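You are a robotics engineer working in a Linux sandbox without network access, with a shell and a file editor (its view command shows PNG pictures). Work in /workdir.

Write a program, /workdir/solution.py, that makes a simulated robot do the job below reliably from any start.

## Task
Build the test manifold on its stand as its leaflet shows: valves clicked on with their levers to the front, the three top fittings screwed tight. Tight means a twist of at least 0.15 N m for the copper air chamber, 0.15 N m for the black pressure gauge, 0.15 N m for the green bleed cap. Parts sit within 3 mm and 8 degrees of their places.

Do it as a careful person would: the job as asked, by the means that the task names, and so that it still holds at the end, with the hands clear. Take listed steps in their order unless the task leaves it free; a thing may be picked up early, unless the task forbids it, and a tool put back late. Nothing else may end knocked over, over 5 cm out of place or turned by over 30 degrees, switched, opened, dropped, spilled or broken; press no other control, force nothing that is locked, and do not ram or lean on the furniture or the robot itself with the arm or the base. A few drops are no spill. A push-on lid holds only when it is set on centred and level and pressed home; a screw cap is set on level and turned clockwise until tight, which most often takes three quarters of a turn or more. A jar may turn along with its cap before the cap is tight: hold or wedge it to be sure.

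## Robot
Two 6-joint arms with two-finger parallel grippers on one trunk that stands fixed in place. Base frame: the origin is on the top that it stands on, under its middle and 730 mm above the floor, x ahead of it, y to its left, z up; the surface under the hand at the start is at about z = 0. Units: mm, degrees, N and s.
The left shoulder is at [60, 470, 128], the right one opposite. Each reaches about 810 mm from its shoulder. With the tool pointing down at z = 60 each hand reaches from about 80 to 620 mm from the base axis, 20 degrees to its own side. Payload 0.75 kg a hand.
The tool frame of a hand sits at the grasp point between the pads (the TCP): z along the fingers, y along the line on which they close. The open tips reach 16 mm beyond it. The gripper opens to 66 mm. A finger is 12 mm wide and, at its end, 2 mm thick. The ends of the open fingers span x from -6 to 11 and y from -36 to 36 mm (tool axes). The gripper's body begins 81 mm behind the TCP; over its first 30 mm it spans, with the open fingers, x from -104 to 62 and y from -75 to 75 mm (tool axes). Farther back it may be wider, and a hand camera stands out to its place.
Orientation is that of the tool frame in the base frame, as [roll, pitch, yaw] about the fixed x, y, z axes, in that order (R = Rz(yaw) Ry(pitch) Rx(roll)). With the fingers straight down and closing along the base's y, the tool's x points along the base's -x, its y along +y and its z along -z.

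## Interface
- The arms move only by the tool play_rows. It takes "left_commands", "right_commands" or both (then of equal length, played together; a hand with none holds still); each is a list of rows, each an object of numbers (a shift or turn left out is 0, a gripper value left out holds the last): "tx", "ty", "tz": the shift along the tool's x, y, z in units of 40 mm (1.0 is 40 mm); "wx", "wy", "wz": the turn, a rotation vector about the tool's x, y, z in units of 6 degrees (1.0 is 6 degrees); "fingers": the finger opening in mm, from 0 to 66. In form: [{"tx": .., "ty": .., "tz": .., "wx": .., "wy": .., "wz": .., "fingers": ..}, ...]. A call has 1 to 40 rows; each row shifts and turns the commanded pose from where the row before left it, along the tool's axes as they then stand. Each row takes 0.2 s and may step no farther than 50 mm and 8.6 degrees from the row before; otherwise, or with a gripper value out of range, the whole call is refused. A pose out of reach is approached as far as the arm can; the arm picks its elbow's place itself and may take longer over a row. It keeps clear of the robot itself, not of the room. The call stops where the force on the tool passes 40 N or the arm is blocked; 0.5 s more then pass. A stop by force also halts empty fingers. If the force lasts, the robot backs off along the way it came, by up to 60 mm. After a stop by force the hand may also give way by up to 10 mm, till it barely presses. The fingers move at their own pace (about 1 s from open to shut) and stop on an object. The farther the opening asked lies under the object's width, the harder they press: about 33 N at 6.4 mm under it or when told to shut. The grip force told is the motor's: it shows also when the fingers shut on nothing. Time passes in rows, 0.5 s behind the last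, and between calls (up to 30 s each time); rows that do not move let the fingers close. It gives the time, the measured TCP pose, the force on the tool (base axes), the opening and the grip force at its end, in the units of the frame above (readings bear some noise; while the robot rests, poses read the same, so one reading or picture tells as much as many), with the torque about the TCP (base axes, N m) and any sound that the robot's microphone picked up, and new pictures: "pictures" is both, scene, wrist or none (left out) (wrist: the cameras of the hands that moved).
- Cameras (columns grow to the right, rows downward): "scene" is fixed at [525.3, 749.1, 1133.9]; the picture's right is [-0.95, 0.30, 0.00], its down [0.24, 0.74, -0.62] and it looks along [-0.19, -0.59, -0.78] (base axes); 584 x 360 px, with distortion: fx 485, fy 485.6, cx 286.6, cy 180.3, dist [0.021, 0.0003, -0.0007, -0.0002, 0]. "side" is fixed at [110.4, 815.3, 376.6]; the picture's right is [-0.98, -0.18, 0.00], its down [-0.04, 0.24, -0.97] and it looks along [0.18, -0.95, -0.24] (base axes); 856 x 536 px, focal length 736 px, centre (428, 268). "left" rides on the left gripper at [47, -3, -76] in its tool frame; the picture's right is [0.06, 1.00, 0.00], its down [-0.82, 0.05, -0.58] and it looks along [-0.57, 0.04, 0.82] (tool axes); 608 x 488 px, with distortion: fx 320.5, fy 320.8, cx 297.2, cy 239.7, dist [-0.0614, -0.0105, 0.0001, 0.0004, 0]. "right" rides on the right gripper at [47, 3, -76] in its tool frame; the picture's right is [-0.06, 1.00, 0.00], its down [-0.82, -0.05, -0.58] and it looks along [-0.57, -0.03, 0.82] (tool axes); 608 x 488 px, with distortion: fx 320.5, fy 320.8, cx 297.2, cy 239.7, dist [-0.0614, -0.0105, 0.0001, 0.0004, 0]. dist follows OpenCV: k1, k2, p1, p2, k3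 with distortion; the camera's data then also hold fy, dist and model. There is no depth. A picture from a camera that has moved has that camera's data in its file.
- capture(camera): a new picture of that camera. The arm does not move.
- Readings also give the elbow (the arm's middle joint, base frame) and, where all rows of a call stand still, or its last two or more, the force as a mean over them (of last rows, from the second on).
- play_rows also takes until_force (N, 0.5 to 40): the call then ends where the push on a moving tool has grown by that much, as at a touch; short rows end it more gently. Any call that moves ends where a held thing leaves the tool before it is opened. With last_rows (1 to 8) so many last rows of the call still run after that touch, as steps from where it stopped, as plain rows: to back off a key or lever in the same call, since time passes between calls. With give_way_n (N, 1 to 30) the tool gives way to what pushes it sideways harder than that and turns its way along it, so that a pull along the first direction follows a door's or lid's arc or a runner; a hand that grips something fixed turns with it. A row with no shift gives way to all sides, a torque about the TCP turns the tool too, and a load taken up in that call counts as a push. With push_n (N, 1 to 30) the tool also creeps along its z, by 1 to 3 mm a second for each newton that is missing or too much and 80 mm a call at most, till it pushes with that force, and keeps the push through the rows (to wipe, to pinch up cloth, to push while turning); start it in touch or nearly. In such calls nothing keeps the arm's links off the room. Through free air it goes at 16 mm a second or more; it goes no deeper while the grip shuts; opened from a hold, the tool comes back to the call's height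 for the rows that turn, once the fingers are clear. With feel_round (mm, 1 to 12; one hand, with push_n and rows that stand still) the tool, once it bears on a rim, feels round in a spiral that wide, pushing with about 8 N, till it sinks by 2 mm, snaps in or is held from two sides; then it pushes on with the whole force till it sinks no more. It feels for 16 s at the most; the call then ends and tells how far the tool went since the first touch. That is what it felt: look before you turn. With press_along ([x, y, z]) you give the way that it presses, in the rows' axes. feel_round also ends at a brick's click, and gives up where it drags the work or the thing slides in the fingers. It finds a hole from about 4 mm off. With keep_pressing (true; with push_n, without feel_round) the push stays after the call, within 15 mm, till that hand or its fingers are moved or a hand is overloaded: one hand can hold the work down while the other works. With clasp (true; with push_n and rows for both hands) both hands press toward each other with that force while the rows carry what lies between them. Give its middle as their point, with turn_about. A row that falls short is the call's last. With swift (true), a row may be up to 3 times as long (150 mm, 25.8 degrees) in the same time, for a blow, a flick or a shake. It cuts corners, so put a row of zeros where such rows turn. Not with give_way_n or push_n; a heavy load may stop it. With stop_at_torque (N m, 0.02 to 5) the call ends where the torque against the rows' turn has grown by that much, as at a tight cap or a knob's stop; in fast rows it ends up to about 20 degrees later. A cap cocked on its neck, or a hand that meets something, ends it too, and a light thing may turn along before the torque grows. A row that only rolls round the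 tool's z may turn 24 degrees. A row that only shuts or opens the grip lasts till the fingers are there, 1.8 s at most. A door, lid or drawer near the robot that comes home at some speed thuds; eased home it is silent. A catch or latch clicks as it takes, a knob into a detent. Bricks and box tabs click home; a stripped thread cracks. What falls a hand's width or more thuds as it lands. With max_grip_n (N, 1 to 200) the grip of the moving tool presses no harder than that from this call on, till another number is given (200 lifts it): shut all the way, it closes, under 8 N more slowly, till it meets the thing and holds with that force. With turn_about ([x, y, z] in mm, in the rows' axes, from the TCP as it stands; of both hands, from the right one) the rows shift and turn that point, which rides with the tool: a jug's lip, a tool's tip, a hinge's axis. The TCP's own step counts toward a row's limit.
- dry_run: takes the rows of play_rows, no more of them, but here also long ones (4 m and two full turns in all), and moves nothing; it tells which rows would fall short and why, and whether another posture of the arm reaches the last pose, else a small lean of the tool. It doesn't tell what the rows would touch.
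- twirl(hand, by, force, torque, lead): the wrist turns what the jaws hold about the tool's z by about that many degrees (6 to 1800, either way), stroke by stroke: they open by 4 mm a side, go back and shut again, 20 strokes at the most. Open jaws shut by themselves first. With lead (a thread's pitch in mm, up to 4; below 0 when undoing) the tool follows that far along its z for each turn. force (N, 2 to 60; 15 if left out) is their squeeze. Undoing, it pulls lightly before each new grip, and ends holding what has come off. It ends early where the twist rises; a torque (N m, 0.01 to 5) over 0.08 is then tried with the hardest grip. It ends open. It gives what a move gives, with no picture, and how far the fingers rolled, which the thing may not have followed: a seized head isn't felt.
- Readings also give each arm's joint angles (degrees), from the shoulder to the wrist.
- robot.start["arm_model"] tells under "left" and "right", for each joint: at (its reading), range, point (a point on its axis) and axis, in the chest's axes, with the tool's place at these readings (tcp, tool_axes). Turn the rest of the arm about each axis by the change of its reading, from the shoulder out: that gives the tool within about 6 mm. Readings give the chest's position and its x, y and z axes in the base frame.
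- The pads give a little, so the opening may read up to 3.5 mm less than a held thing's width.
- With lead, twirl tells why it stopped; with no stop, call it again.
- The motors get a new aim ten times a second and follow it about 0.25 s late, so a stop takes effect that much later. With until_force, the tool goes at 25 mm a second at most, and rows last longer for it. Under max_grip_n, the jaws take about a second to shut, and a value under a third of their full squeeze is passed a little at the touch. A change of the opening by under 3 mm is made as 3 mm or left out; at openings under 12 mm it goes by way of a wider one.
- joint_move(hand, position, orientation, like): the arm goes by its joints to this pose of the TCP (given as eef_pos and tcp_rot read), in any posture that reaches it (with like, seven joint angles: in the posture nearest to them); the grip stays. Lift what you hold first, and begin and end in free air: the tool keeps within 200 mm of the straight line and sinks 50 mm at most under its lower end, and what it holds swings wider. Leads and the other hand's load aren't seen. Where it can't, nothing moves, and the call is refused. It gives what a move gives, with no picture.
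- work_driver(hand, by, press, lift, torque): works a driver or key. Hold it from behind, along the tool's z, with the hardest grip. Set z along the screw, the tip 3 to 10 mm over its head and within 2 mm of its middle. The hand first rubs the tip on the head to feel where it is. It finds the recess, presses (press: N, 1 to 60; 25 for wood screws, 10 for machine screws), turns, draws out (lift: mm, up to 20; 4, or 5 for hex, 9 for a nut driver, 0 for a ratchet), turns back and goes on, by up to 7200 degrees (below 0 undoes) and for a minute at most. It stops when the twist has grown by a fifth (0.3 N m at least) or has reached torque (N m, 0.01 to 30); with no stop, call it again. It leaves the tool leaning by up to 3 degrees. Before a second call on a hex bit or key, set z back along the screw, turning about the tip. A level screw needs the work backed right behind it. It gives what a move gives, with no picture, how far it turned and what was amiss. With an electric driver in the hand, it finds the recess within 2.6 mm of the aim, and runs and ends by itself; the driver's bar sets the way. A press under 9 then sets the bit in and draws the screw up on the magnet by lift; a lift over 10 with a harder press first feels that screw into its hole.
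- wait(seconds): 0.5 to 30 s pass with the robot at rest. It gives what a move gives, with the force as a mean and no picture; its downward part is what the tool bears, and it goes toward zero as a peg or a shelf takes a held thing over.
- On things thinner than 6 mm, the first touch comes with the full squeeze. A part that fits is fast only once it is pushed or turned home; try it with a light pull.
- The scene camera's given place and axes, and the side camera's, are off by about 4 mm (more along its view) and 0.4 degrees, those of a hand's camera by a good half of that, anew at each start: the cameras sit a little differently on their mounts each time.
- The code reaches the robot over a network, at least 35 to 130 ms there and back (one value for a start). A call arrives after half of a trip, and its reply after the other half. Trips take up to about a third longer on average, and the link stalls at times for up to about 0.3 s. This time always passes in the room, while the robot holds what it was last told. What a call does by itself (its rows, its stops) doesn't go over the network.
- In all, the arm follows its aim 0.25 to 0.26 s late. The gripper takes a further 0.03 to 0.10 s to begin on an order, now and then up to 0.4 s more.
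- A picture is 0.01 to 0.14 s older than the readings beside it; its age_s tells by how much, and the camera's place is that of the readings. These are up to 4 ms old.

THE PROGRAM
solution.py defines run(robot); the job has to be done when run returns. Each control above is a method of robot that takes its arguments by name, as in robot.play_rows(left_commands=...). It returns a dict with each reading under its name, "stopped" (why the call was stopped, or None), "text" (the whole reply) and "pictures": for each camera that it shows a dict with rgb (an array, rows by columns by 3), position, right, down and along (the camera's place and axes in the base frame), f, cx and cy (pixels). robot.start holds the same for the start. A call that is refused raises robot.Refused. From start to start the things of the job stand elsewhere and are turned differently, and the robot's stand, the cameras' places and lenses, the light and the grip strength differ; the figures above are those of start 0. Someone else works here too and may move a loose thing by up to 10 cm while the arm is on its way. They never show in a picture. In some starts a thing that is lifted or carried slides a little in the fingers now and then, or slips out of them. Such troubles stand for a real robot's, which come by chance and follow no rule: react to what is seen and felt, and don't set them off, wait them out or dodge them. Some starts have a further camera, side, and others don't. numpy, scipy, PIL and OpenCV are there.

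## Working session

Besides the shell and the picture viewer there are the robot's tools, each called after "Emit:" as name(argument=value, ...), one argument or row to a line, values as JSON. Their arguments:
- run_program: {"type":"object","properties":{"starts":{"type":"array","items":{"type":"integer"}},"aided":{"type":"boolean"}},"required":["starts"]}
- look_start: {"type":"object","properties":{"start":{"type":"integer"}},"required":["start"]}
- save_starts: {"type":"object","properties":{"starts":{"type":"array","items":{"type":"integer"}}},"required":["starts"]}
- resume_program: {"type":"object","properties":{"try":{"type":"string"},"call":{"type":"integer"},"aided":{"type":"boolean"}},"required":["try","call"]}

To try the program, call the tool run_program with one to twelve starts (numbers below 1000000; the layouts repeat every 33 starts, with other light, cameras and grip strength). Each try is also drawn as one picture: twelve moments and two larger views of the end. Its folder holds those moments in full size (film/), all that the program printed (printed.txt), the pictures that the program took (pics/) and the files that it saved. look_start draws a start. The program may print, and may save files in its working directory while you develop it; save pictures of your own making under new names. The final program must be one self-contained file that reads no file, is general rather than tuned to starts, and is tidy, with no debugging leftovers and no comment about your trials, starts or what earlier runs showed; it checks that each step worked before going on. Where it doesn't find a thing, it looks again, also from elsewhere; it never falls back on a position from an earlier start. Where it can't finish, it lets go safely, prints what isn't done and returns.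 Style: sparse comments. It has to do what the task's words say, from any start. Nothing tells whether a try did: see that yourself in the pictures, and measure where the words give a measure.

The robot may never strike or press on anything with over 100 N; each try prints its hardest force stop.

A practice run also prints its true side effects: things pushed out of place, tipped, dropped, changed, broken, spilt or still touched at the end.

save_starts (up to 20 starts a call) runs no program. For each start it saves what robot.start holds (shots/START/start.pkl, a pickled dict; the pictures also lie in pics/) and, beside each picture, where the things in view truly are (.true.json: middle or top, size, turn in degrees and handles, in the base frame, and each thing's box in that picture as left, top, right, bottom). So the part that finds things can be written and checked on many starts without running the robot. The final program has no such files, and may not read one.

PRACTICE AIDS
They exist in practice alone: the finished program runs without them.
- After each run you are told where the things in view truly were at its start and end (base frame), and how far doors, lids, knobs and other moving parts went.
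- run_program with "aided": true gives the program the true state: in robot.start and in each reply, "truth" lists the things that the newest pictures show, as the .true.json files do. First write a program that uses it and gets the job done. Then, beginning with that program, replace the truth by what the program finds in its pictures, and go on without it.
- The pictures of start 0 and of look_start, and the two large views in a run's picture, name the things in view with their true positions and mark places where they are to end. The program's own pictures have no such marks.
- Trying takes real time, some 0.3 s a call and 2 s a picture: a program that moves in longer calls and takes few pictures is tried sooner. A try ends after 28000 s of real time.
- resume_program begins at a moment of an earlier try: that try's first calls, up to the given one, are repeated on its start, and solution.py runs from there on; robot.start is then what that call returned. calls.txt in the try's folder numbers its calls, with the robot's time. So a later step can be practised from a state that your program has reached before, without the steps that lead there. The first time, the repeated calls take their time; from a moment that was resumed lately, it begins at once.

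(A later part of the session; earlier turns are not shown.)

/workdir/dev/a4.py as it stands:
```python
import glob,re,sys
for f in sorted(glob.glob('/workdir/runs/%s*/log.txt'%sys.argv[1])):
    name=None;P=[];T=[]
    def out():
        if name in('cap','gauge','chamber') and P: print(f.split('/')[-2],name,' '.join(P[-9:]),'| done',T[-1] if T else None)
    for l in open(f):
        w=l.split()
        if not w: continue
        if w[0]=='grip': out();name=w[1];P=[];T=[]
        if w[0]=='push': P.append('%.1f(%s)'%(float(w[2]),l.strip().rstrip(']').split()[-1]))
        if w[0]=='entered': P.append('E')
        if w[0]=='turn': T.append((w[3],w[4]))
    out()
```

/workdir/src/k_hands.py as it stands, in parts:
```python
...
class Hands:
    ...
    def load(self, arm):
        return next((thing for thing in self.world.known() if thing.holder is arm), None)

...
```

```bash
cd /workdir; cat src/f_parts.py; cat dev/harness.py
```

```text
# ---------------------------------------------------------------- parts

PITCH = 80.0
VALVES = 'red', 'yellow', 'blue'
FITTINGS = 'cap', 'gauge', 'chamber'


def sphere_points(n):
    k = np.arange(n) + 0.5
    z, a = 1 - 2 * k / n, k * math.pi * (3 - math.sqrt(5))
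    return np.stack([np.sqrt(1 - z * z) * np.cos(a), np.sqrt(1 - z * z) * np.sin(a), z], 1)


def turns(n, period=360):
    return np.arange(n) * period / n


class Kind:
    """What a sort of thing looks like from all sides, and the ways in which it can lie."""

    VIEWS = sphere_points(90)

    def __init__(self, shape, keys, rests, dots=80, twins=(rx(0), rx(180))):
        self.shape, self.keys = shape.done(), keys
        self.rests, self.twins = np.array(rests), np.array([frame(R) for R in twins])
        stencils = [self.stencil(view, dots) for view in self.VIEWS]
        self.points, self.paints, self.areas = (np.array(a) for a in zip(*stencils))
        self.inner = dots
        self.skin = np.vstack([skin(piece, 8) for piece in shape.pieces if np.ptp(piece, axis=0).min() > 0.1])

    def stencil(self, view, dots):
        shape = self.shape
        u = unit(np.cross(view, EZ))
        axes = np.array([u, np.cross(view, u)])
        flat = (shape.cloud - shape.middle) @ axes.T
        step = math.sqrt(np.prod(np.ptp(flat, axis=0)) / (5 * dots))
        grid = np.stack(np.meshgrid(*(np.arange(a - 3 * step, b + 3 * step, step)
                                      for a, b in zip(flat.min(0), flat.max(0)))), -1)
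        eye = shape.middle + 600 * view
        rays = unit(grid.reshape(-1, 2) @ axes - 600 * view)
        far, paint, _ = shape.cast(eye, rays)
        air = ~np.isfinite(far).reshape(grid.shape[:2])
        gap, nearest = ndimage.distance_transform_edt(air, return_indices=True)
        nearest = np.ravel_multi_index(nearest, air.shape).ravel()
        inner, ring = np.flatnonzero(~air), np.flatnonzero((gap > 1.2) & (gap < 2.5))
        i = np.concatenate([a[(np.arange(n) * 0.618034 % 1 * len(a)).astype(int)]
                            for a, n in ((inner, dots), (ring, dots // 2))])
        return eye + rays[i] * far[nearest[i], None], paint[nearest[i]] + air.ravel()[i] * (HIDDEN + 1), \
            len(inner) * step ** 2

    def evidence(self, photo, poses):
        """For each pose: the area of well-painted surface less that of ill-painted, and the area in view."""
        M = (inv(photo.pose) @ poses).astype(np.float32)
        score, seen = np.zeros((2, len(M)))
        uv = photo.to_pixels(M[:, :3, 3])
        margin = -self.shape.radius * photo.f[0] / np.maximum(M[:, 2:3, 3], 30) / 2
        i = np.flatnonzero((M[:, 2, 3] > 20) & photo.within(uv, margin))
        R, t = M[i, :3, :3], M[i, :3, 3]
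        k = ((-np.einsum('nij,ni->nj', R, t) - self.shape.middle) @ self.VIEWS.T).argmax(1)
        cells = photo.cells_at(self.points[k].astype(np.float32) @ R.transpose(0, 2, 1) + t[:, None])
        weight = self.areas[k] * np.clip(350 / np.maximum(t[:, 2], 1), 0, 1) ** 2 / self.inner
        score[i] = EVIDENCE[cells, self.paints[k]].sum(1) * weight
        seen[i] = (cells[:, :self.inner] != BLANK).sum(1) * weight
        return score, seen


def rests(upright, lying, spins=1, yaws=16):
    poses = [frame(rz(a) @ rx(flip), (0, 0, upright)) for flip in (0, 180) for a in turns(1 if spins == 1 else 12)]
    return poses + [frame(rz(a) @ ry(90) @ rz(b), (0, 0, lying)) for a in turns(yaws) for b in turns(spins)]


def valve_kind(paint):
    shape = Shape().rod(-35, -15.2, 13.3, BRASS).rod(15.2, 35, 13.3, BRASS)
    shape.lathe([(-15.2, 13.3), (-10.4, 15.9), (5.9, 15.9), (15.2, 13.3)], paint)
    shape.block(corners((21.5, 28.7), (-6.5, 6.5), (-8.1, 26.4)), paint).rod(15, 21.5, 3, HOLE, axis=EX)
    twins = [rz(a) @ rx(b) for a in turns(16) for b in (0, 180)]
    return Kind(shape.disc(35, 9.2, HOLE).disc(-35, 9.2, HOLE), [paint], rests(35, 15, 8), 160, twins)


def stand_kind():
    shape = Shape().block(corners((-38.8, 38.8), (-109.8, 109.8), (0, 12)), STEEL)
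    for y, paint in ((PITCH, RED), (0, YELLOW), (-PITCH, BLUE)):
        shape.block([rz(a) @ (14, 0, z) + y * EY for a in turns(6) for z in (11.9, 29.6)], BRASS)
        shape.rod(29.6, 48.8, 7.5, COPPER, y * EY).disc(12.1, 6.9, paint, (-28.3, y, 0))
    for k in (1, -1):
        shape.block(corners((-11.1, 11.1), (k * 109.8, k * 131.7), (0, 4.8)), STEEL)
        shape.rod(4.8, 6.4, 4.8, WHITE, k * 122.1 * EY)
    return Kind(shape, [STEEL], [np.eye(4)], 300)


def header_kind():
    shape = Shape().rod(-99.6, 99.6, 12.6, BRASS, (0, 0, 2), EX)
    for x in (-PITCH, 0, PITCH):
        shape.rod(-32, 2, 13.1, BRASS, x * EX).rod(2, 20.3, 10.3, BRASS, x * EX).rod(20.3, 32, 5.1, BRASS, x * EX)
        shape.disc(-32, 8.5, HOLE, x * EX)
    poses = [frame(rz(a) @ rx(b), (0, 0, z)) for a in turns(18, 180) for b, z in ((0, 32), (90, 13), (-90, 13))]
    return Kind(shape, [BRASS], poses, 200, [rx(a) for a in turns(8)])


@functools.cache
def squeezed_sleeve(gap):
    """A sleeve between fingers that stand so far apart."""
    b = min(16.8, max(12.5, gap / 2 + 0.7))
    oval = np.array([((20.2 - b / 5) * math.cos(t), b * math.sin(t), z) for t in np.radians(turns(20)) for z in (-27.3, 27.3)])
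    return Kind(Shape().block(oval, DARK).block(oval * (0.548, 0.548, 1.004), HOLE), [DARK], rests(27, 16))


def make_kinds():
    pipe = Shape().rod(-50, 50, 7.6, COPPER).disc(50, 6.7, HOLE).disc(-50, 6.7, HOLE)
    sleeve = Shape().rod(-27, 27, 16.8, DARK).disc(27, 9.2, HOLE).disc(-27, 9.2, HOLE)
    chamber = Shape().rod(-38.5, -24.5, 11, BRASS).disc(-38.5, 6.5, HOLE)
    chamber.lathe([(-24.5, 11.1), (-16, 13.1), (29, 13.1), (34.5, 10.3), (38.8, 3.5)], COPPER)
    gauge = Shape().rod(-19, -1.2, 11.2, BRASS).rod(-1.2, 19, 24.7, DARK).disc(19.1, 22.1, WHITE).disc(-19, 6.5, HOLE)
    cap = Shape().rod(-14, 1, 11.1, BRASS).lathe([(1, 15), (12, 15.1), (14, 14.2)], GREEN).disc(-14, 6.5, HOLE)
    return {
        'stand': stand_kind(), 'header': header_kind(),
        'red': valve_kind(RED), 'yellow': valve_kind(YELLOW), 'blue': valve_kind(BLUE),
        'pipe': Kind(pipe, [COPPER], rests(50, 8)[1:14]), 'sleeve': Kind(sleeve, [DARK], rests(27, 16)[1:10]),
        'chamber': Kind(chamber, [COPPER], rests(38.5, 13.5, yaws=24), 120),
        'gauge': Kind(gauge, [WHITE, DARK], rests(19, 22), 120),
        'cap': Kind(cap, [GREEN], rests(14, 14)),
    }


CUPS = [(3, 40), (59, 40), (115, 40)]
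# each board: where to seek it, its pegs' height, its pegs, its cups
BOARDS = [((230, 470, 20, 270), 30, [(-121, 40), (-56, 40), (-96, -42), (28, -42), (103, -42)], CUPS),
          ((230, 470, -500, -260), 21, [(-80, 41), (0, 41), (79, 41), (-89.5, -40), (4.5, -40), (98.5, -40)], [])]


def board_shape(height, pegs, cups):
    shape = Shape().block(corners((-145, 145), (-75, 75), (0, 12)), WOOD)
    for x, y in pegs:
        shape.rod(12, height, 7, WOOD, (x, y, 0))
    for x, y in cups:
        shape.rod(12, 29, 13, WOOD, (x, y, 0))
    return shape.done()


FINGER = np.array([[8.4, 0, 16.1], [8.4, 2.2, 16.1], [-1.5, 0, 16.3], [-1.5, 2.2, 16.3],
                   [18.5, 4, -33], [17.5, 22.4, -30], [-24.4, 6.3, -47], [-24, 22, -40]])


def finger_shape(k, paint):
    grown = FINGER + (FINGER - FINGER.mean(0)) * vec(0.1, 0.1, 0.03) * (paint == HIDDEN)
    shape = Shape().block(grown * (1, k, 1), paint).rod(3, 26, 15, HIDDEN, (20, 0, -53), k * EY)
    return shape.block(corners((-25, 24), (3 * k, 26 * k), (-75, -46)), HIDDEN).done()


HAND_BLOCKS = [((-25, 22), (-75, 75), (-93, -70)), ((-28, 22), (-30, 30), (-130, -90)),
               ((-104, -28), (-26, 26), (-128, -85)), ((22, 62), (-22, 22), (-93, -70))]


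def hand_shape():
    shape = Shape().rod(-230, -130, 36, HIDDEN)
    for block in HAND_BLOCKS:
        shape.block(corners(*block), HIDDEN)
    return shape.done()


FINGER_SCREENS = {k: finger_shape(k, HIDDEN) for k in (1, -1)}
HAND_SCREEN = hand_shape()

# ======== dev harness
import pickle, glob, time, os, sys, traceback, gzip
np.set_printoptions(suppress=True,precision=2,linewidth=200)
LOG=open('log.txt','w');T0=time.time()
def log(*a):
    print(*[np.round(x,2) if isinstance(x,(np.ndarray,float)) else x for x in a],file=LOG,flush=True)
class Rec:
    def __init__(s,robot): s.r=robot;s.start=robot.start;s.Refused=robot.Refused;s.n=0;s.last=robot.start;s.calls=[];s.last_truth=None
    def __getattr__(s,name):
        f=getattr(s.r,name)
        def g(**k):
            r=f(**k);s.n+=1
            if 'time' in r: s.last=r
            if r.get('truth'): s.last_truth=r['truth']
            s.calls.append((s.n,name,k,{a:b for a,b in r.items() if a not in('pictures','truth')}))
            return r
        return g
    def dump(s): pickle.dump(s.calls,open('calls.pkl','wb'))
def state(j):
    w=j.world;r=w.robot;t=w.table
    return {'n':r.n,'key':(r.last['time'],r.last['left_joint angles'],r.last['right_joint angles']),'cov':w.cov,'wood':w.wood,'last_q':w.last_q,
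        'boards':[T for _,T in w.boards],'arms':{s:{k:v for k,v in a.__dict__.items() if k not in('robot','mate')} for s,a in w.arms.items()},
        'things':{n:(x.local,x.holder and x.holder.side,x.grasp and x.grasp.__dict__,x.gap,x.seated,x.last_seen) for n,x in w.things.items()},
        'table':(t.heights,t.on_stand,t.open,t.sure,[T for _,T in t.fixtures[3:]]),'placed':{k:v.name for k,v in j.placed.items()},'clicked':[x.name for x in w.things.values() if x.fast]}
def checkpoint(tag):
    r=J[0].world.robot
    pickle.dump(state(J[0]),gzip.open('ck_%s_%d.pkl'%(tag,r.n),'wb',1));log('checkpoint',tag,r.n,r.last['time'],'real %.0f cpu %.0f'%(time.time()-T0,time.process_time()));r.dump()
def job_from(robot,st):
    fm=World.find_mount;World.find_mount=lambda *a:None;robot.start=dict(robot.start,pictures={'left':0,'right':0})
    j=Job(robot);World.find_mount=fm;w=j.world;w.cov,w.wood,w.last_q=st['cov'],st['wood'],st['last_q']
    w.boards=[(board_shape(*b[1:]),T) for b,T in zip(BOARDS,st['boards'])]
    for k,a in w.arms.items(): a.__dict__.update({n:v for n,v in st['arms'][k].items() if n!='friction'})
    for n,(l,h,*o) in st['things'].items(): x=w.things[n];x.local,x.holder=l,h and w.arms[h];g,x.gap,x.seated,x.last_seen=o;x.grasp=Grasp(None,0);x.grasp.__dict__.update(g if isinstance(g,dict) else {})
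    t=w.table=Table.__new__(Table);t.heights,t.on_stand,t.open,t.sure,L=st['table'];t.fixtures=FIXTURES+[(LEAFLET,T) for T in L];t.account_for([])
    j.placed={k:w.things[v] for k,v in st['placed'].items()}
    for n in st['clicked']+[t.name for k,t in j.placed.items() if k in TOP]: w.things[n].fast=True
    return j
def restore(robot):
    s=robot.start;start=os.getcwd().split('start')[-1];o=[]
    for f in glob.glob('/workdir/runs/*_start%s/ck_*.pkl'%start):
        try: st=pickle.load(gzip.open(f,'rb'))
        except Exception: continue
        o.append((abs(st['key'][0]-s['time'])+np.abs(np.subtract(st['key'][2],s['right_joint angles'])).sum()+np.abs(np.subtract(st['key'][1],s['left_joint angles'])).sum(),f,st))
    best=min(o,key=lambda x:x[0]);log('restored',best[:2]);robot.n=best[2]['n']
    return job_from(robot,best[2])
def draw(w,ph,name):
    im=np.clip(ph.soft/256*125/np.exp(ph.wood[2]),0,255).astype(np.uint8)
    ts=w.known();sc=[(t.kind.shape,t.pose) for t in ts]+w.boards
    for i in range(len(ts)):
        if not ph.within(ph.project(ts[i].pose[:3,3]),-100): continue
        c=ph.match(ph.contour(sc+ph.screens,i),3)
        for u,o,t in zip(c['uv'],c['offset'],c['trust']):
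            cv2.circle(im,tuple(int(x) for x in u*16),12,(0,255,0) if t>.3 and abs(o)<1.3 else (255,0,255) if t>.3 else (0,255,255),-1,cv2.LINE_AA,4)
    cv2.imwrite(name+'.jpg',im[...,::-1])
def versus():
    w=J[0].world;tr=w.robot.last_truth
    for t in w.known() if tr else ():
        if t.holder is not None:
            P=t.pose;c=apply(P,(6.4,0,0)) if t.sort in VALVES else P[:3,3];x=min(tr,key=lambda x:norm(np.subtract(x.get('centre',(0,0,999)),c)))
            e=c-x['centre']-(w.stand.pose[:3,3]-np.round(w.stand.pose[:3,3]/(50,50,1)-(.2,.2,0))*(50,50,1)-(10,10,0))
            if norm(e)<40: log('    vs',t.name,np.round(e,1),'yaw %.0f tilt %s'%(wrap(math.degrees(math.atan2(P[1,0],P[0,0]))+90-x['yaw'],360),x.get('tilt')) if t.sort in VALVES and P[2,2]>.9 else '')
J=[None];NP=[0];OB=[]
def trace(what,*a):
    if what=='reply':
        r=a[1];x=[l for l in r['text'].split('\n') if not l.startswith(('left_','right_','time','chest')) and 'picture' not in l.lower() and 'joints allow' not in l and 'stops so far' not in l]
        if x: log('  reply',a[0],r['time'],' | '.join(x)[:200])
    elif what=='photo':
        NP[0]+=1;draw(J[0].world,a[0],'p%03d_%s'%(NP[0],a[1]));log('  photo',NP[0],a[1],'call',J[0].world.robot.n,*OB[-7:]);OB.clear();versus()
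    elif what=='observe':
        f=a[1];OB.append('%s %.2f/%.0f/%.1f'%(a[0].replace(' ',''),f.share,f.points,f.surprise))
    elif what=='best': log('  best',a[0],'%.2f/%.2f'%(a[1].share,a[1].paint),a[1].pose[:3,3],a[1].pose[:3,2])
    elif what=='checkpoint': checkpoint(a[0])
    elif what=='survey':
        log('lost',[t.name for t in J[0].world.lost()],'stand',J[0].world.stand.pose[:2,3]);checkpoint('survey')
    elif what=='TROUBLE':
        log('TROUBLE',a[0],'call',J[0].world.robot.n,[f.name for f in traceback.extract_tb(sys.exc_info()[2])][1:]);checkpoint('trouble')
    elif what=='truth':
        j=J[0];log('  est',*['%s %s'%(t.name.replace(' ',''),np.round((t.pose-j.world.stand.pose@place_of(k))[:3,3],1)) for k,t in j.placed.items() if k in STEPS[8:]],'stand',j.world.stand.pose[:2,3],logr(j.world.stand.pose[:3,:3])[2])
        tr=j.world.robot.last_truth
        if tr: log('  true',*['%s %s'%(x['name'].split()[-1],x['centre']) for x in tr if x['name'].split()[-1] in('header','cap','gauge','chamber','stand')])
    elif what=='mount': log('  mount',a[0],a[1].share)
    elif what=='leaflet': log('  leaflet',a[0],a[1] is not None and a[1][:2,3])
    elif what not in('find','board','rest'): log(' ',what,*a)
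def boot(robot):
    robot=Rec(robot)
    if robot.start['time']>0.5: J[0]=restore(robot)
    else: J[0]=Job(robot);J[0].survey()
    return J[0]
def run(robot):
    job=boot(robot)
    try:
        if job.placed or any(t.holder for t in job.world.known()): job.make_room=lambda:None
        job.build()
    except job.mishaps as m: log('STOPPED',m);print('Stopped:',m)
    except Exception: log('CRASH',traceback.format_exc());job.world.robot.dump();print('CRASH');return
    job.leave();job.world.robot.dump()
    log('END',job.left_to_do(),'calls',job.world.robot.n,'real %.0f cpu %.0f'%(time.time()-T0,time.process_time()))
```

```bash
cd /workdir; ls shots | tr '\n' ' '; python - <<'E'
import json,glob
for s in range(33):
    fs=sorted(glob.glob(f'shots/{s}/pics/*true.json'))
    got={}
    for f in fs:
        d=json.load(open(f))
        items=d if isinstance(d,list) else d.get('things',d)
        for x in items:
            got[x['name']]=x
    h=[x for n,x in got.items() if 'header' in n]
    print(s,[{k:v for k,v in x.items() if k not in('box','name')} for x in h])
E
```

```text
0 1 10 11 12 13 14 15 16 17 18 19 2 20 21 22 23 24 25 26 27 28 29 3 30 31 32 33 34 35 36 37 38 39 4 5 6 7 8 9 0 [{'centre': [332.0, -225.0, 44.0], 'size': [200.0, 27.0, 64.0], 'yaw': 87.0, 'tilt': 0, 'foot_top_z': [12.0, 76.0]}]
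1 [{'centre': [215.0, -199.0, 38.0], 'size': [200.0, 27.0, 64.0], 'yaw': -78.0, 'tilt': 4, 'foot_top_z': [-1.0, 77.0]}]
2 [{'centre': [349.0, -214.0, 44.0], 'size': [200.0, 27.0, 64.0], 'yaw': 178.0, 'tilt': 0, 'foot_top_z': [12.0, 76.0]}]
3 [{'centre': [267.0, -568.0, 32.0], 'size': [200.0, 27.0, 64.0], 'yaw': -54.0, 'tilt': 0, 'foot_top_z': [0.0, 64.0]}]
4 [{'centre': [408.0, -454.0, 44.0], 'size': [200.0, 27.0, 64.0], 'yaw': -178.0, 'tilt': 0, 'foot_top_z': [12.0, 76.0]}]
5 [{'centre': [158.0, -183.0, 32.0], 'size': [200.0, 27.0, 64.0], 'yaw': 90.0, 'tilt': 0, 'foot_top_z': [0.0, 64.0]}]
6 [{'centre': [384.0, -212.0, 38.0], 'size': [200.0, 27.0, 64.0], 'yaw': -143.0, 'tilt': 6, 'foot_top_z': [-1.0, 78.0]}]
7 [{'centre': [318.0, -235.0, 44.0], 'size': [200.0, 27.0, 64.0], 'yaw': -157.0, 'tilt': 0, 'foot_top_z': [12.0, 76.0]}]
8 [{'centre': [201.0, -197.0, 32.0], 'size': [200.0, 27.0, 64.0], 'yaw': -176.0, 'tilt': 0, 'foot_top_z': [0.0, 64.0]}]
9 [{'centre': [453.0, -177.0, 32.0], 'size': [200.0, 27.0, 64.0], 'yaw': -96.0, 'tilt': 0, 'foot_top_z': [0.0, 64.0]}]
10 [{'centre': [452.0, -74.0, 32.0], 'size': [200.0, 27.0, 64.0], 'yaw': -75.0, 'tilt': 0, 'foot_top_z': [0.0, 64.0]}]
11 [{'centre': [424.0, -115.0, 32.0], 'size': [200.0, 27.0, 64.0], 'yaw': 94.0, 'tilt': 0, 'foot_top_z': [0.0, 64.0]}]
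12 [{'centre': [389.0, -231.0, 23.0], 'size': [200.0, 27.0, 64.0], 'yaw': -128.0, 'tilt': 101, 'foot_top_z': [-6.0, 52.0]}]
13 [{'centre': [204.0, -287.0, 39.0], 'size': [200.0, 27.0, 64.0], 'yaw': 179.0, 'tilt': 5, 'foot_top_z': [-1.0, 79.0]}]
14 [{'centre': [258.0, -326.0, 44.0], 'size': [200.0, 27.0, 64.0], 'yaw': 52.0, 'tilt': 0, 'foot_top_z': [12.0, 76.0]}]
15 [{'centre': [504.0, -399.0, 32.0], 'size': [200.0, 27.0, 64.0], 'yaw': -158.0, 'tilt': 0, 'foot_top_z': [0.0, 64.0]}]
16 [{'centre': [161.0, -264.0, 32.0], 'size': [200.0, 27.0, 64.0], 'yaw': 109.0, 'tilt': 0, 'foot_top_z': [0.0, 64.0]}]
17 [{'centre': [197.0, -169.0, 32.0], 'size': [200.0, 27.0, 64.0], 'yaw': 2.0, 'tilt': 0, 'foot_top_z': [0.0, 64.0]}]
18 [{'centre': [352.0, -321.0, 44.0], 'size': [200.0, 27.0, 64.0], 'yaw': -101.0, 'tilt': 0, 'foot_top_z': [12.0, 76.0]}]
19 [{'centre': [200.0, -261.0, 32.0], 'size': [200.0, 27.0, 64.0], 'yaw': -156.0, 'tilt': 0, 'foot_top_z': [0.0, 64.0]}]
20 [{'centre': [472.0, -460.0, 32.0], 'size': [200.0, 27.0, 64.0], 'yaw': -9.0, 'tilt': 0, 'foot_top_z': [0.0, 64.0]}]
21 [{'centre': [300.0, -449.0, 39.0], 'size': [200.0, 27.0, 64.0], 'yaw': 105.0, 'tilt': 5, 'foot_top_z': [-1.0, 79.0]}]
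22 [{'centre': [277.0, -240.0, 24.0], 'size': [200.0, 27.0, 64.0], 'yaw': -35.0, 'tilt': 86, 'foot_top_z': [-2.0, 50.0]}]
23 [{'centre': [149.0, -86.0, 32.0], 'size': [200.0, 27.0, 64.0], 'yaw': 109.0, 'tilt': 0, 'foot_top_z': [0.0, 64.0]}]
24 [{'centre': [307.0, -442.0, 44.0], 'size': [200.0, 27.0, 64.0], 'yaw': 83.0, 'tilt': 0, 'foot_top_z': [12.0, 76.0]}]
25 [{'centre': [272.0, -203.0, 22.0], 'size': [200.0, 27.0, 64.0], 'yaw': 113.0, 'tilt': 87, 'foot_top_z': [-2.0, 46.0]}]
26 [{'centre': [190.0, -157.0, 14.0], 'size': [200.0, 27.0, 64.0], 'yaw': 67.0, 'tilt': 90, 'foot_top_z': [0.0, 27.0]}]
27 [{'centre': [398.0, -225.0, 32.0], 'size': [200.0, 27.0, 64.0], 'yaw': -178.0, 'tilt': 0, 'foot_top_z': [0.0, 64.0]}]
28 [{'centre': [375.0, -457.0, 32.0], 'size': [200.0, 27.0, 64.0], 'yaw': -161.0, 'tilt': 0, 'foot_top_z': [0.0, 64.0]}]
29 [{'centre': [190.0, -311.0, 39.0], 'size': [200.0, 27.0, 64.0], 'yaw': 116.0, 'tilt': 5, 'foot_top_z': [-1.0, 79.0]}]
30 [{'centre': [323.0, -179.0, 44.0], 'size': [200.0, 27.0, 64.0], 'yaw': -140.0, 'tilt': 0, 'foot_top_z': [12.0, 76.0]}]
31 [{'centre': [212.0, -204.0, 32.0], 'size': [200.0, 27.0, 64.0], 'yaw': 47.0, 'tilt': 0, 'foot_top_z': [0.0, 64.0]}]
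32 [{'centre': [397.0, -63.0, 44.0], 'size': [200.0, 27.0, 64.0], 'yaw': 81.0, 'tilt': 0, 'foot_top_z': [12.0, 76.0]}]
```

```bash
cd /workdir; python dev/a4.py 032 | head -80
```

```text
032_start11 cap 13.3(-0.43) 9.7(1.22) 6.4(1.06) -0.8(T) -1.1(T) -1.2(T) E -1.3(T) -1.5(T) | done ('1830.0', '-0.05')
032_start11 cap 9.8(2.22) 7.8(1.27) 4.6(1.21) -0.5(1.26) -0.9(T) -0.9(T) E -1.0(T) -1.1(T) | done ('1600.0', '-0.05')
032_start11 cap 10.2(0.94) 7.5(0.75) 2.9(1.) -0.3(T) -0.3(T) -0.4(T) E 0.8(T) 0.8(T) | done ('1655.0', '0.01')
032_start11 cap 9.6(1.03) 5.9(0.88) 1.9(0.96) -0.7(1.73) -0.9(T) -0.9(T) E -0.8(T) -0.8(T) | done ('1745.0', '-0.03')
032_start11 cap 13.0(T) 12.2(1.11) 5.4(1.43) -0.4(T) -0.5(T) -0.5(T) E -1.1(T) -1.3(T) | done ('1790.0', '0.02')
032_start11 cap 8.7(0.19) 7.9(1.47) 3.5(1.23) 0.5(1.07) 0.2(T) -0.0(T) E 0.6(T) 0.4(T) | done ('1730.0', '-0.07')
032_start11 cap 10.9(T) 9.9(1.96) 4.5(1.61) 0.0(1.68) -0.1(T) -0.1(T) E -1.2(T) -1.3(T) | done ('1555.0', '-0.04')
032_start11 cap 11.2(1.17) 7.9(1.43) 4.0(1.37) 0.2(2.17) 0.1(T) 0.1(T) E -0.4(T) -0.5(T) | done ('1630.0', '-0.03')
032_start15 cap 11.3(1.03) 7.1(1.18) 3.6(1.3) -0.5(2.04) -0.5(T) -0.5(T) E -1.4(T) -1.4(T) | done ('1530.0', '0.03')
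032_start15 cap 9.1(1.15) 6.5(1.13) 3.4(0.93) -0.6(0.57) -0.9(T) -0.9(T) E -1.1(T) -0.9(T) | done ('1595.0', '-0.02')
032_start15 cap 14.2(-0.9) 12.2(0.97) 6.4(1.12) -0.6(2.17) -0.8(T) -0.8(T) E -1.1(T) -1.2(T) | done ('1635.0', '-0.01')
032_start15 cap 5.0(1.4) 0.9(1.14) -0.3(1.3) -1.2(1.5) -1.4(T) -1.4(T) E -1.1(T) -1.1(T) | done ('1715.0', '-0.01')
032_start15 cap 11.4(1.38) 7.4(1.51) 0.9(1.23) -1.2(T) -1.3(T) -1.3(T) E -1.4(T) -1.4(T) | done ('1790.0', '-0.02')
032_start15 cap 9.5(1.36) 5.7(1.54) 0.4(1.54) -1.0(2.34) -1.1(T) -1.1(T) E -1.3(T) -1.3(T) | done ('1525.0', '-0.03')
032_start15 cap 11.9(T) 11.8(T) 6.9(1.17) 0.6(2.04) 0.5(T) 0.5(T) E 0.7(T) 0.6(T) | done ('1760.0', '-0.01')
032_start15 cap 10.5(1.42) 7.0(1.48) 2.5(1.18) 0.8(1.42) 0.1(T) 0.1(T) E -0.4(T) -0.6(T) | done ('1605.0', '0.01')
032_start16 gauge 12.2(0.16) 0.6(0.36) 0.4(T) 0.4(T) | done None
032_start16 cap 11.7(1.16) 8.4(1.22) 4.6(1.14) -0.5(1.02) -0.4(T) -0.5(T) E -1.0(T) -0.8(T) | done ('1615.0', '0.0')
032_start16 cap 9.4(1.88) 8.1(1.84) 2.0(1.63) 0.6(2.72) 0.4(T) 0.2(T) E -0.6(T) -0.7(T) | done ('1605.0', '-0.01')
032_start16 cap 9.8(1.58) 7.4(1.7) 2.6(1.82) -0.2(1.67) -0.6(T) -0.6(T) E -0.7(T) -0.7(T) | done ('1595.0', '-0.07')
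032_start16 cap 10.4(1.92) 7.3(1.23) 2.1(1.6) 1.1(2.64) 1.0(T) 1.0(T) E 1.0(T) 1.1(T) | done ('1725.0', '-0.01')
032_start16 cap 13.9(T) 13.6(T) 5.0(1.72) 3.8(T) 3.6(T) 3.5(T) E 2.4(T) 2.2(T) | done ('1805.0', '-0.04')
032_start16 cap 7.3(1.53) 3.0(1.36) -0.3(1.49) -0.9(1.61) -0.9(T) -1.0(T) E -0.9(T) -0.9(T) | done ('1570.0', '-0.0')
032_start16 cap 6.4(1.62) 2.1(1.72) -0.3(1.68) -0.5(2.27) -0.5(T) -0.6(T) E -0.5(T) -0.6(T) | done ('1755.0', '-0.08')
032_start16 cap 11.5(1.23) 8.0(1.91) 3.8(1.24) -0.1(1.91) -0.1(T) -0.1(T) E -0.1(T) -0.2(T) | done ('1655.0', '-0.05')
032_start17 gauge 12.7(0.52) 0.2(2.02) 0.1(T) 0.1(T) | done None
032_start18 cap 11.9(1.18) 8.8(1.32) 6.5(1.29) 4.5(T) 4.4(T) 4.3(T) E 3.9(T) 3.7(T) | done ('1085.79', '0.24')
032_start18 gauge 14.2(0.77) 11.8(0.48) 8.9(0.56) 5.5(1.08) 5.2(T) 5.2(T) E 5.4(T) 5.4(T) | done ('1087.64', '0.24')
032_start18 chamber 14.8(0.6) 13.9(1.2) 10.3(1.31) 8.0(1.96) 7.9(T) 7.9(T) E 7.5(T) 7.4(T) | done ('1069.49', '0.25')
032_start20 cap 5.9(1.49) 2.1(1.19) 0.0(1.44) -0.9(2.41) -0.9(T) -0.9(T) E -1.0(T) -1.1(T) | done ('1540.0', '-0.06')
032_start20 cap 9.5(1.69) 8.1(1.64) 3.6(1.06) 0.1(2.04) 0.2(T) 0.2(T) E -0.7(T) -0.8(T) | done ('1615.0', '0.02')
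032_start20 cap 3.6(0.72) -0.2(0.96) -0.6(1.19) -0.7(2.47) -0.7(T) -0.7(T) E -0.8(T) -0.8(T) | done ('1725.0', '0.01')
032_start20 cap 10.1(1.68) 6.7(1.88) 3.9(0.82) 0.7(1.23) -0.3(T) -0.3(T) E -0.8(T) -1.0(T) | done ('1740.0', '-0.03')
032_start20 cap 6.5(1.59) 2.7(1.56) 0.0(1.41) -0.9(2.01) -0.7(T) -0.7(T) E 2.2(T) 1.9(T) | done ('1810.0', '0.02')
032_start20 cap 6.6(1.27) 1.3(1.63) -0.7(1.55) -0.9(2.75) -0.9(T) -0.9(T) E -0.8(T) -1.0(T) | done ('1570.0', '-0.01')
032_start20 cap 9.4(1.47) 6.5(1.47) 2.9(1.37) -0.1(0.6) -0.2(T) -0.2(T) E -0.8(T) -0.7(T) | done ('1725.0', '-0.01')
032_start20 cap 11.0(T) 11.9(1.) 6.7(1.21) 0.8(1.21) 0.1(T) 0.1(T) E 0.1(T) -0.1(T) | done ('1630.0', '-0.02')
032_start21 cap 12.6(1.36) 9.9(1.5) 7.2(1.31) 2.8(T) 2.7(T) 2.7(T) E 3.0(T) 3.0(T) | done ('1074.69', '0.23')
032_start21 gauge 10.2(0.02) 4.9(T) 5.0(T) 5.0(T) | done None
032_start21 gauge 13.2(1.17) 10.8(1.29) 7.5(1.01) 5.9(T) 5.9(T) 5.9(T) E 5.9(T) 5.9(T) | done ('1085.5', '0.23')
032_start21 chamber 16.3(0.23) 3.9(0.08) 3.2(T) 3.2(T) | done None
032_start21 chamber 12.4(1.07) 12.5(2.01) 9.0(1.68) 6.9(T) 6.8(T) 6.8(T) E 6.7(T) 6.7(T) | done ('1087.88', '0.25')
032_start25 cap 7.2(1.3) 1.9(1.56) 0.8(1.51) -0.3(T) -0.3(T) -0.4(T) E -1.0(T) -1.1(T) | done ('1550.0', '-0.02')
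032_start25 cap 10.0(2.64) 7.7(1.81) 4.1(0.91) -0.6(1.93) -0.7(T) -0.7(T) E -0.6(T) -0.6(T) | done ('1620.0', '-0.02')
032_start25 cap 8.5(2.27) 6.4(1.89) 1.8(1.39) 0.1(2.6) 0.1(T) 0.1(T) E -0.3(T) -0.2(T) | done ('1725.0', '-0.03')
032_start25 cap 9.4(2.22) 7.2(1.72) 2.3(1.6) -0.4(1.58) -0.3(T) -0.3(T) E -0.7(T) -0.8(T) | done ('1765.0', '-0.07')
032_start25 cap 12.0(1.29) 9.0(1.16) 2.9(1.3) -2.3(T) -2.4(T) -2.4(T) E -1.5(T) -1.4(T) | done ('1840.0', '-0.02')
032_start25 cap 12.2(1.24) 8.6(1.04) 6.2(1.69) -0.0(2.06) -0.2(T) -0.2(T) E -1.1(T) -1.1(T) | done ('1555.0', '0.0')
032_start25 cap 10.5(1.35) 9.8(1.78) 6.8(1.7) 1.4(2.3) 1.4(T) 1.4(T) E 1.3(T) 1.1(T) | done ('1785.0', '-0.04')
032_start25 cap 8.0(1.81) 3.9(1.83) 0.1(1.75) -0.6(2.44) -0.6(T) -0.6(T) E -0.5(T) -0.6(T) | done ('1650.0', '-0.04')
032_start29 cap 9.2(T) 6.8(1.45) 3.4(1.67) -0.6(1.17) -0.8(T) -0.8(T) E -1.0(T) -0.9(T) | done ('1840.0', '-0.03')
032_start29 cap 10.4(1.87) 8.2(1.65) 3.0(1.45) -0.7(1.59) -0.8(T) -0.8(T) E -0.8(T) -0.8(T) | done ('1620.0', '-0.05')
032_start29 cap 8.4(2.12) 5.3(1.75) 0.4(1.21) -1.1(1.57) -1.7(T) -2.0(T) E -0.9(T) -1.2(T) | done ('1635.0', '-0.03')
032_start29 cap 11.5(2.23) 8.9(1.31) 5.5(1.57) 1.8(2.5) 1.7(T) 1.7(T) E 2.7(T) 2.5(T) | done ('1625.0', '-0.02')
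032_start29 cap 12.9(1.15) 11.3(1.3) 3.3(1.5) -0.8(T) -0.9(T) -0.9(T) E -1.0(T) -1.1(T) | done ('1810.0', '-0.07')
032_start29 cap 11.4(1.2) 7.1(2.05) 1.7(1.62) -0.4(T) -0.5(T) -0.5(T) E -0.8(T) -1.2(T) | done ('1620.0', '-0.03')
032_start29 cap 11.5(1.97) 11.3(1.12) 8.8(2.17) 6.5(2.39) 6.3(T) 6.3(T) E 6.6(T) 6.5(T) | done ('85.0', '-0.17')
032_start30 cap 12.4(1.28) 9.2(1.01) 6.2(1.25) 4.4(T) 4.4(T) 4.3(T) E 4.2(T) 3.7(T) | done ('1082.05', '0.33')
032_start30 gauge 13.6(0.26) 12.1(-0.19) 8.5(0.51) 6.0(1.96) 5.7(T) 5.7(T) E 6.0(T) 5.9(T) | done ('1087.4', '0.26')
032_start30 chamber 14.3(-1.44) 13.8(0.69) 12.8(1.38) 7.8(0.51) 7.5(T) 7.5(T) E 7.3(T) 7.2(T) | done ('1097.43', '0.25')
032_start30 gauge 0.1(2.53) 0.1(1.67) 0.1(2.69) 0.1(1.36) -0.1(T) -0.1(T) | done None
032_start32 cap 9.1(1.44) 5.9(1.62) 2.1(1.74) -0.3(1.99) -0.3(T) -0.3(T) E -0.6(T) -0.6(T) | done ('1810.0', '0.01')
032_start32 cap 7.7(1.39) 4.9(1.73) -0.2(2.01) -0.3(2.86) -0.4(T) -0.3(T) E -0.6(T) -0.7(T) | done ('1625.0', '-0.03')
032_start32 cap 9.2(1.97) 6.1(1.26) 1.0(1.31) -0.2(1.34) -0.3(T) -0.3(T) E -0.6(T) -0.7(T) | done ('1720.0', '-0.02')
032_start32 cap 8.7(2.03) 6.8(1.57) 2.4(1.3) -0.1(1.5) -0.2(T) -0.2(T) E -0.8(T) -0.9(T) | done ('1780.0', '-0.01')
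032_start32 cap 5.7(1.69) 1.4(1.6) 1.3(3.15) 1.2(T) 1.2(T) E -0.0(3.) 0.1(T) -0.2(T) | done ('1740.0', '0.02')
032_start32 cap 9.8(0.37) 8.8(1.37) 7.0(1.56) 0.0(1.3) -0.3(T) -0.3(T) E -0.9(T) -1.0(T) | done ('1650.0', '0.02')
032_start32 cap 4.9(1.45) 1.2(1.46) -0.4(2.12) -0.4(2.72) -0.4(T) -0.4(T) E -0.6(T) -0.7(T) | done ('1595.0', '-0.01')
032_start32 cap 5.0(1.56) 3.0(1.44) 1.1(1.27) -0.7(T) -0.7(T) -0.8(T) E -0.9(T) -1.0(T) | done ('1560.0', '-0.05')
032_start5 cap 8.3(1.38) 5.9(0.69) 2.1(1.41) -0.0(1.47) -1.0(T) -1.1(T) E -1.4(T) -1.4(T) | done ('1515.0', '-0.04')
032_start5 cap 10.0(1.81) 7.1(1.37) 2.6(1.47) -0.9(T) -1.1(T) -1.2(T) E -1.3(T) -1.2(T) | done ('1580.0', '-0.01')
032_start5 cap 11.5(0.91) 8.9(1.32) 5.6(1.28) 0.3(1.66) -0.2(T) -0.3(T) E -0.8(T) -0.8(T) | done ('1645.0', '-0.06')
032_start5 cap 8.0(1.21) 4.7(1.62) 1.4(1.02) -0.2(1.99) -0.2(T) -0.3(T) E -0.9(T) -1.0(T) | done ('1735.0', '-0.01')
032_start5 cap 14.6(T) 10.9(T) 6.8(T) 1.3(T) 0.9(T) 0.9(T) E 1.1(T) 0.8(T) | done ('1805.0', '0.01')
032_start5 cap 11.2(1.41) 8.0(1.74) 3.0(1.08) -0.1(1.4) -0.9(T) -0.9(T) E -1.2(T) -1.2(T) | done ('1565.0', '-0.07')
032_start5 cap 9.8(1.75) 8.0(1.34) 2.4(1.24) -0.4(1.93) -0.4(T) -0.4(T) E -0.8(T) -0.9(T) | done ('1720.0', '-0.03')
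032_start5 cap 10.1(1.86) 7.2(1.58) 2.8(1.32) -0.5(T) -0.6(T) -0.5(T) E -0.5(T) -0.6(T) | done ('1625.0', '-0.03')
```

```bash
cd /workdir; grep -n -E '^(TROUBLE|CRASH|STOPPED|END|lost|checkpoint s)|pick|spot|error|onward|grip|photo|vs ' runs/032_start17/log.txt | awk '/step7/{f=1} f' | cut -c1-210 | head -90
```

```text
342:checkpoint step7 420 780.5 real 1511 cpu 119
343:  pick sleeve 2 1.37 left (16.8, 15, -90, 0)
344:  photo 66 sight call 423 stand 0.64/136/0.7 sleeve2 0.99/70/1.9
345:  grip sleeve 2 33.6 24.5 5.0
346:  photo 67 load call 430 sleeve2* 0.92/80/0.9
347:    vs sleeve 2 [-1.8 -2.1 -1.7] 
348:  onward 1.14 (16.8, -15, 165, 0) [-8.1   1.98 17.39] [ 0.94 -0.34  0.01]
349:  photo 68 load call 432 sleeve2 0.88/68/1.0
350:    vs sleeve 2 [-2.2 -1.1 -0.4] 
351:  photo 69 load call 434 sleeve2* 0.50/93/2.0
352:    vs sleeve 2 [-2.2 -6.7  3.7] 
353:TROUBLE Trouble('the sleeve 2 has slid in the fingers') call 434 ['install', 'set_on', 'fetch', 'hand_over']
355:  photo 70 load call 437 sleeve2* 0.81/62/1.9
356:    vs sleeve 2 [-2.3 -1.   2.9] 
357:  onward 1.13 (16.8, -15, 165, 0) [-5.32  0.42 20.52] [ 0.98 -0.19 -0.01]
358:  photo 71 load call 440 sleeve2 0.82/61/0.4
359:    vs sleeve 2 [-1.4 -1.2  2.8] 
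360:  photo 72 load call 442 sleeve2* 0.65/88/1.3
361:    vs sleeve 2 [-2.2 -1.7  1.4] 
362:TROUBLE Trouble('the sleeve 2 has slid in the fingers') call 442 ['install', 'set_on', 'fetch', 'hand_over']
364:  photo 73 load call 445 sleeve2* 0.82/80/1.2
365:    vs sleeve 2 [-1.4 -1.7  0.3] 
366:  onward 1.16 (16.8, -15, 165, 0) [-8.09  0.56 17.81] [ 0.99 -0.17  0.01]
367:  photo 74 load call 449 sleeve2* 0.66/107/0.7
368:    vs sleeve 2 [-1.7 -2.2  0.2] 
369:  photo 75 load call 451 sleeve2* 0.67/92/1.1
370:    vs sleeve 2 [-1.3 -1.2 -1.5] 
371:  photo 76 load call 453 sleeve2 0.70/78/1.1
372:    vs sleeve 2 [-1.3 -1.3 -1.4] 
373:  grip sleeve 2 33.6 24.2 4.5
374:  photo 77 load call 462 sleeve2 0.62/65/0.9
375:    vs sleeve 2 [-0.6 -1.9 -1.5] 
376:  photo 78 load call 463 sleeve2 0.88/84/2.1
377:    vs sleeve 2 [-1.  -0.3 -2.5] 
378:  onward 0.06 None [ -0.96  -0.11 -24.81] [-0.25 -0.    0.97]
381:  photo 79 load call 469 pipe2 0.91/63/1.1 pipe3 0.89/54/1.7 red 0.89/57/1.5 yellow 0.81/120/1.7 blue 0.83/103/0.2 sleeve1 0.97/53/1.0 sleeve2* 0.88/47/1.4
382:    vs sleeve 2 [0.3 0.4 0.5] 
383:  photo 80 load call 470 stand 0.70/147/1.7 pipe2 0.95/29/0.6 pipe3 0.88/19/1.4 red 0.92/107/0.5 yellow 0.91/123/0.8 blue 0.89/81/0.7 sleeve2* 0.84/113/1.3
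384:    vs sleeve 2 [ 0.6  1.3 -1.6] 
402:  photo 81 load call 490 pipe2 0.90/62/0.3 pipe3 0.86/54/0.9 red 0.88/57/1.3 yellow 0.84/120/1.3 blue 0.86/106/0.3 sleeve1 1.00/54/0.2 sleeve2* 0.94/63/1.3
403:    vs sleeve 2 [0.3 0.3 0.3] 
404:  photo 82 load call 491 stand 0.75/158/1.3 pipe2 0.97/29/0.7 pipe3 0.61/16/0.7 red 0.94/111/1.0 yellow 0.93/121/0.8 blue 0.87/88/0.7 sleeve2* 0.83/113/1.4
405:    vs sleeve 2 [ 0.5  1.1 -1.7] 
426:  photo 83 load call 513 pipe2 0.93/62/0.5 pipe3 0.93/39/0.9 red 0.87/55/1.2 yellow 0.86/118/0.8 blue 0.84/106/0.9 sleeve1 1.00/54/0.3 sleeve2* 0.93/76/1.8
427:    vs sleeve 2 [-0.1  0.4  0.4] 
428:  photo 84 load call 514 stand 0.72/166/1.1 pipe2 0.94/23/0.6 pipe3 0.17/17/1.0 red 0.93/106/0.8 yellow 0.88/125/0.9 blue 0.85/90/0.9 sleeve2* 0.76/102/1.8
429:    vs sleeve 2 [ 1.6  2.4 -3.7] 
435:TROUBLE Trouble('the right arm was stopped: stopped in row 5 (right hand): the held thing left the tool; the commanded pose is now the measured one') call 519 ['install', 'lower', 'push', 'check']
437:  photo 85 load call 525 sleeve2* 0.23/97/4.0
438:  onward 0.06 None [  0.86   0.6  -19.51] [-0.25 -0.06  0.97]
441:  photo 86 load call 531 pipe2 0.92/62/0.3 pipe3 0.91/54/1.7 red 0.85/52/1.0 yellow 0.86/119/1.0 blue 0.79/108/0.4 sleeve1 0.99/55/0.3 sleeve2* 0.47/61/2.8
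442:    vs sleeve 2 [  6.1   5.3 -18.9] 
443:  photo 87 load call 532 stand 0.69/146/1.3 pipe2 0.86/14/0.4 pipe3 0.92/45/0.7 red 0.89/61/0.9 yellow 0.89/127/1.2 blue 0.91/83/0.8 sleeve2* 0.22/77/2.0
444:    vs sleeve 2 [  6.1   5.3 -18.9] 
457:  photo 88 load call 545 pipe2 0.92/62/0.3 pipe3 0.98/37/1.3 red 0.86/50/1.6 yellow 0.85/118/0.7 blue 0.86/108/0.8 sleeve1 1.00/56/0.8 sleeve2* 0.37/45/2.4
458:    vs sleeve 2 [  3.7  12.2 -15.3] 
459:  photo 89 load call 546 pipe3 0.67/31/0.8 red 0.21/34/0.5 yellow 0.88/54/0.6 sleeve2* 0.21/47/3.0
460:    vs sleeve 2 [  4.   12.2 -15.6] 
469:  photo 90 load call 555 pipe2 0.91/62/0.2 pipe3 0.93/37/0.8 red 0.86/50/0.8 yellow 0.86/119/1.0 blue 0.80/109/0.7 sleeve1 0.99/57/0.6 sleeve2 0.27/33/0.9
470:    vs sleeve 2 [  4.4  11.5 -15.6] 
471:  photo 91 load call 556 pipe3 0.84/31/0.7 red 0.22/32/0.6 yellow 0.85/51/0.4 blue 0.83/61/0.5 sleeve2 0.25/48/3.4
472:    vs sleeve 2 [  4.4  11.7 -16. ] 
475:  photo 92 load call 559 pipe2 0.90/62/0.2 pipe3 0.87/54/0.7 red 0.86/50/0.8 yellow 0.87/120/0.7 blue 0.81/109/0.2 sleeve1 0.98/57/0.2 sleeve2 0.21/33/0.8
476:    vs sleeve 2 [  3.8  12.7 -15.8] 
477:  photo 93 load call 560 stand 0.59/74/1.4 pipe3 0.83/49/1.3 red 0.83/45/0.6 yellow 0.82/73/0.7 sleeve1 0.00/39/0.0 sleeve2 0.23/48/3.1
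478:    vs sleeve 2 [  3.9  12.8 -15.9] 
479:  photo 94 load call 561 pipe2 0.91/62/0.3 pipe3 0.87/54/0.6 red 0.86/50/1.0 yellow 0.85/121/0.6 blue 0.80/109/0.2 sleeve1 0.99/57/0.5 sleeve2 0.24/37/1.1
480:    vs sleeve 2 [  3.7  11.9 -15.8] 
481:  photo 95 load call 562 stand 0.67/74/1.4 pipe3 0.91/47/1.2 red 0.89/45/0.3 yellow 0.85/73/0.7 sleeve1 0.00/38/0.0 sleeve2 0.23/48/2.8
482:    vs sleeve 2 [  3.9  13.  -16.9] 
483:TROUBLE Trouble('the sleeve 2 is not seen in the hand') call 562 ['install', 'set_on', 'enter']
485:  photo 96 load call 565 sleeve2 0.27/71/3.6
486:    vs sleeve 2 [  3.8  13.  -16.8] 
487:  onward 1.14 None [-1.03  0.84  8.49] [-0.47  0.14  0.87]
490:  photo 97 load call 571 pipe2 0.89/62/0.9 pipe3 0.88/53/0.1 red 0.91/55/0.7 yellow 0.89/119/0.7 blue 0.78/108/0.3 sleeve1 1.00/50/0.2 sleeve2 0.66/47/1.5
491:    vs sleeve 2 [  8.    4.4 -11.3] 
492:  photo 98 load call 572 stand 0.77/100/1.2 pipe2 1.00/33/0.2 pipe3 0.97/50/0.9 red 0.94/116/0.8 yellow 0.89/151/0.7 sleeve2* 0.28/50/2.8
493:    vs sleeve 2 [  8.1   4.5 -11.2] 
505:  photo 99 load call 584 pipe2 0.90/62/0.3 pipe3 0.67/35/1.2 red 0.91/54/0.7 yellow 0.81/119/0.7 blue 0.75/109/0.7 sleeve1 0.98/51/0.4 sleeve2* 0.66/30/1.0
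506:    vs sleeve 2 [  5.8   0.4 -10.3] 
507:  photo 100 load call 585 stand 0.68/133/1.6 pipe3 0.87/36/0.9 red 0.88/41/0.7 yellow 0.92/145/0.9 blue 0.90/52/0.7 sleeve2* 0.33/58/3.0
508:    vs sleeve 2 [  5.8   0.3 -10.6] 
513:TROUBLE Trouble('the right arm was stopped: stopped in row 2 (right hand): the held thing left the tool; the commanded pose is now the measured one') call 589 ['install', 'lower', 'push', 'check']
515:  photo 101 load call 594 sleeve2 0.06/32/0.7
516:  onward 1.16 None [-1.72  1.42 17.68] [-0.42  0.27  0.87]
519:  photo 102 load call 600 pipe2 0.95/54/0.7 pipe3 0.49/45/0.6 red 0.92/74/0.6 yellow 0.89/110/0.6 blue 0.81/98/0.9 sleeve1 0.89/60/0.3 sleeve2 0.03/43/1.6
520:  photo 103 load call 601 stand 0.67/81/0.6 pipe2 0.95/38/0.4 pipe3 0.00/61/0.0 red 0.93/132/1.3 yellow 0.86/138/0.6 sleeve1 1.00/33/0.4 sleeve2 0.04/26/0.3
521:  photo 104 load call 602 pipe2 0.87/54/0.5 pipe3 0.48/46/0.4 red 0.91/73/0.3 yellow 0.86/111/0.3 blue 0.89/98/0.7 sleeve1 0.90/60/0.3 sleeve2 0.00/44/1.1
522:  photo 105 load call 603 stand 0.76/80/1.1 pipe2 0.97/38/0.3 pipe3 0.00/61/0.0 red 0.94/131/0.9 yellow 0.86/131/0.5 sleeve1 1.00/33/0.2 sleeve2 0.04/25/0.3
523:TROUBLE Trouble('the sleeve 2 is not seen in the hand') call 603 ['install', 'set_on', 'enter']
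```

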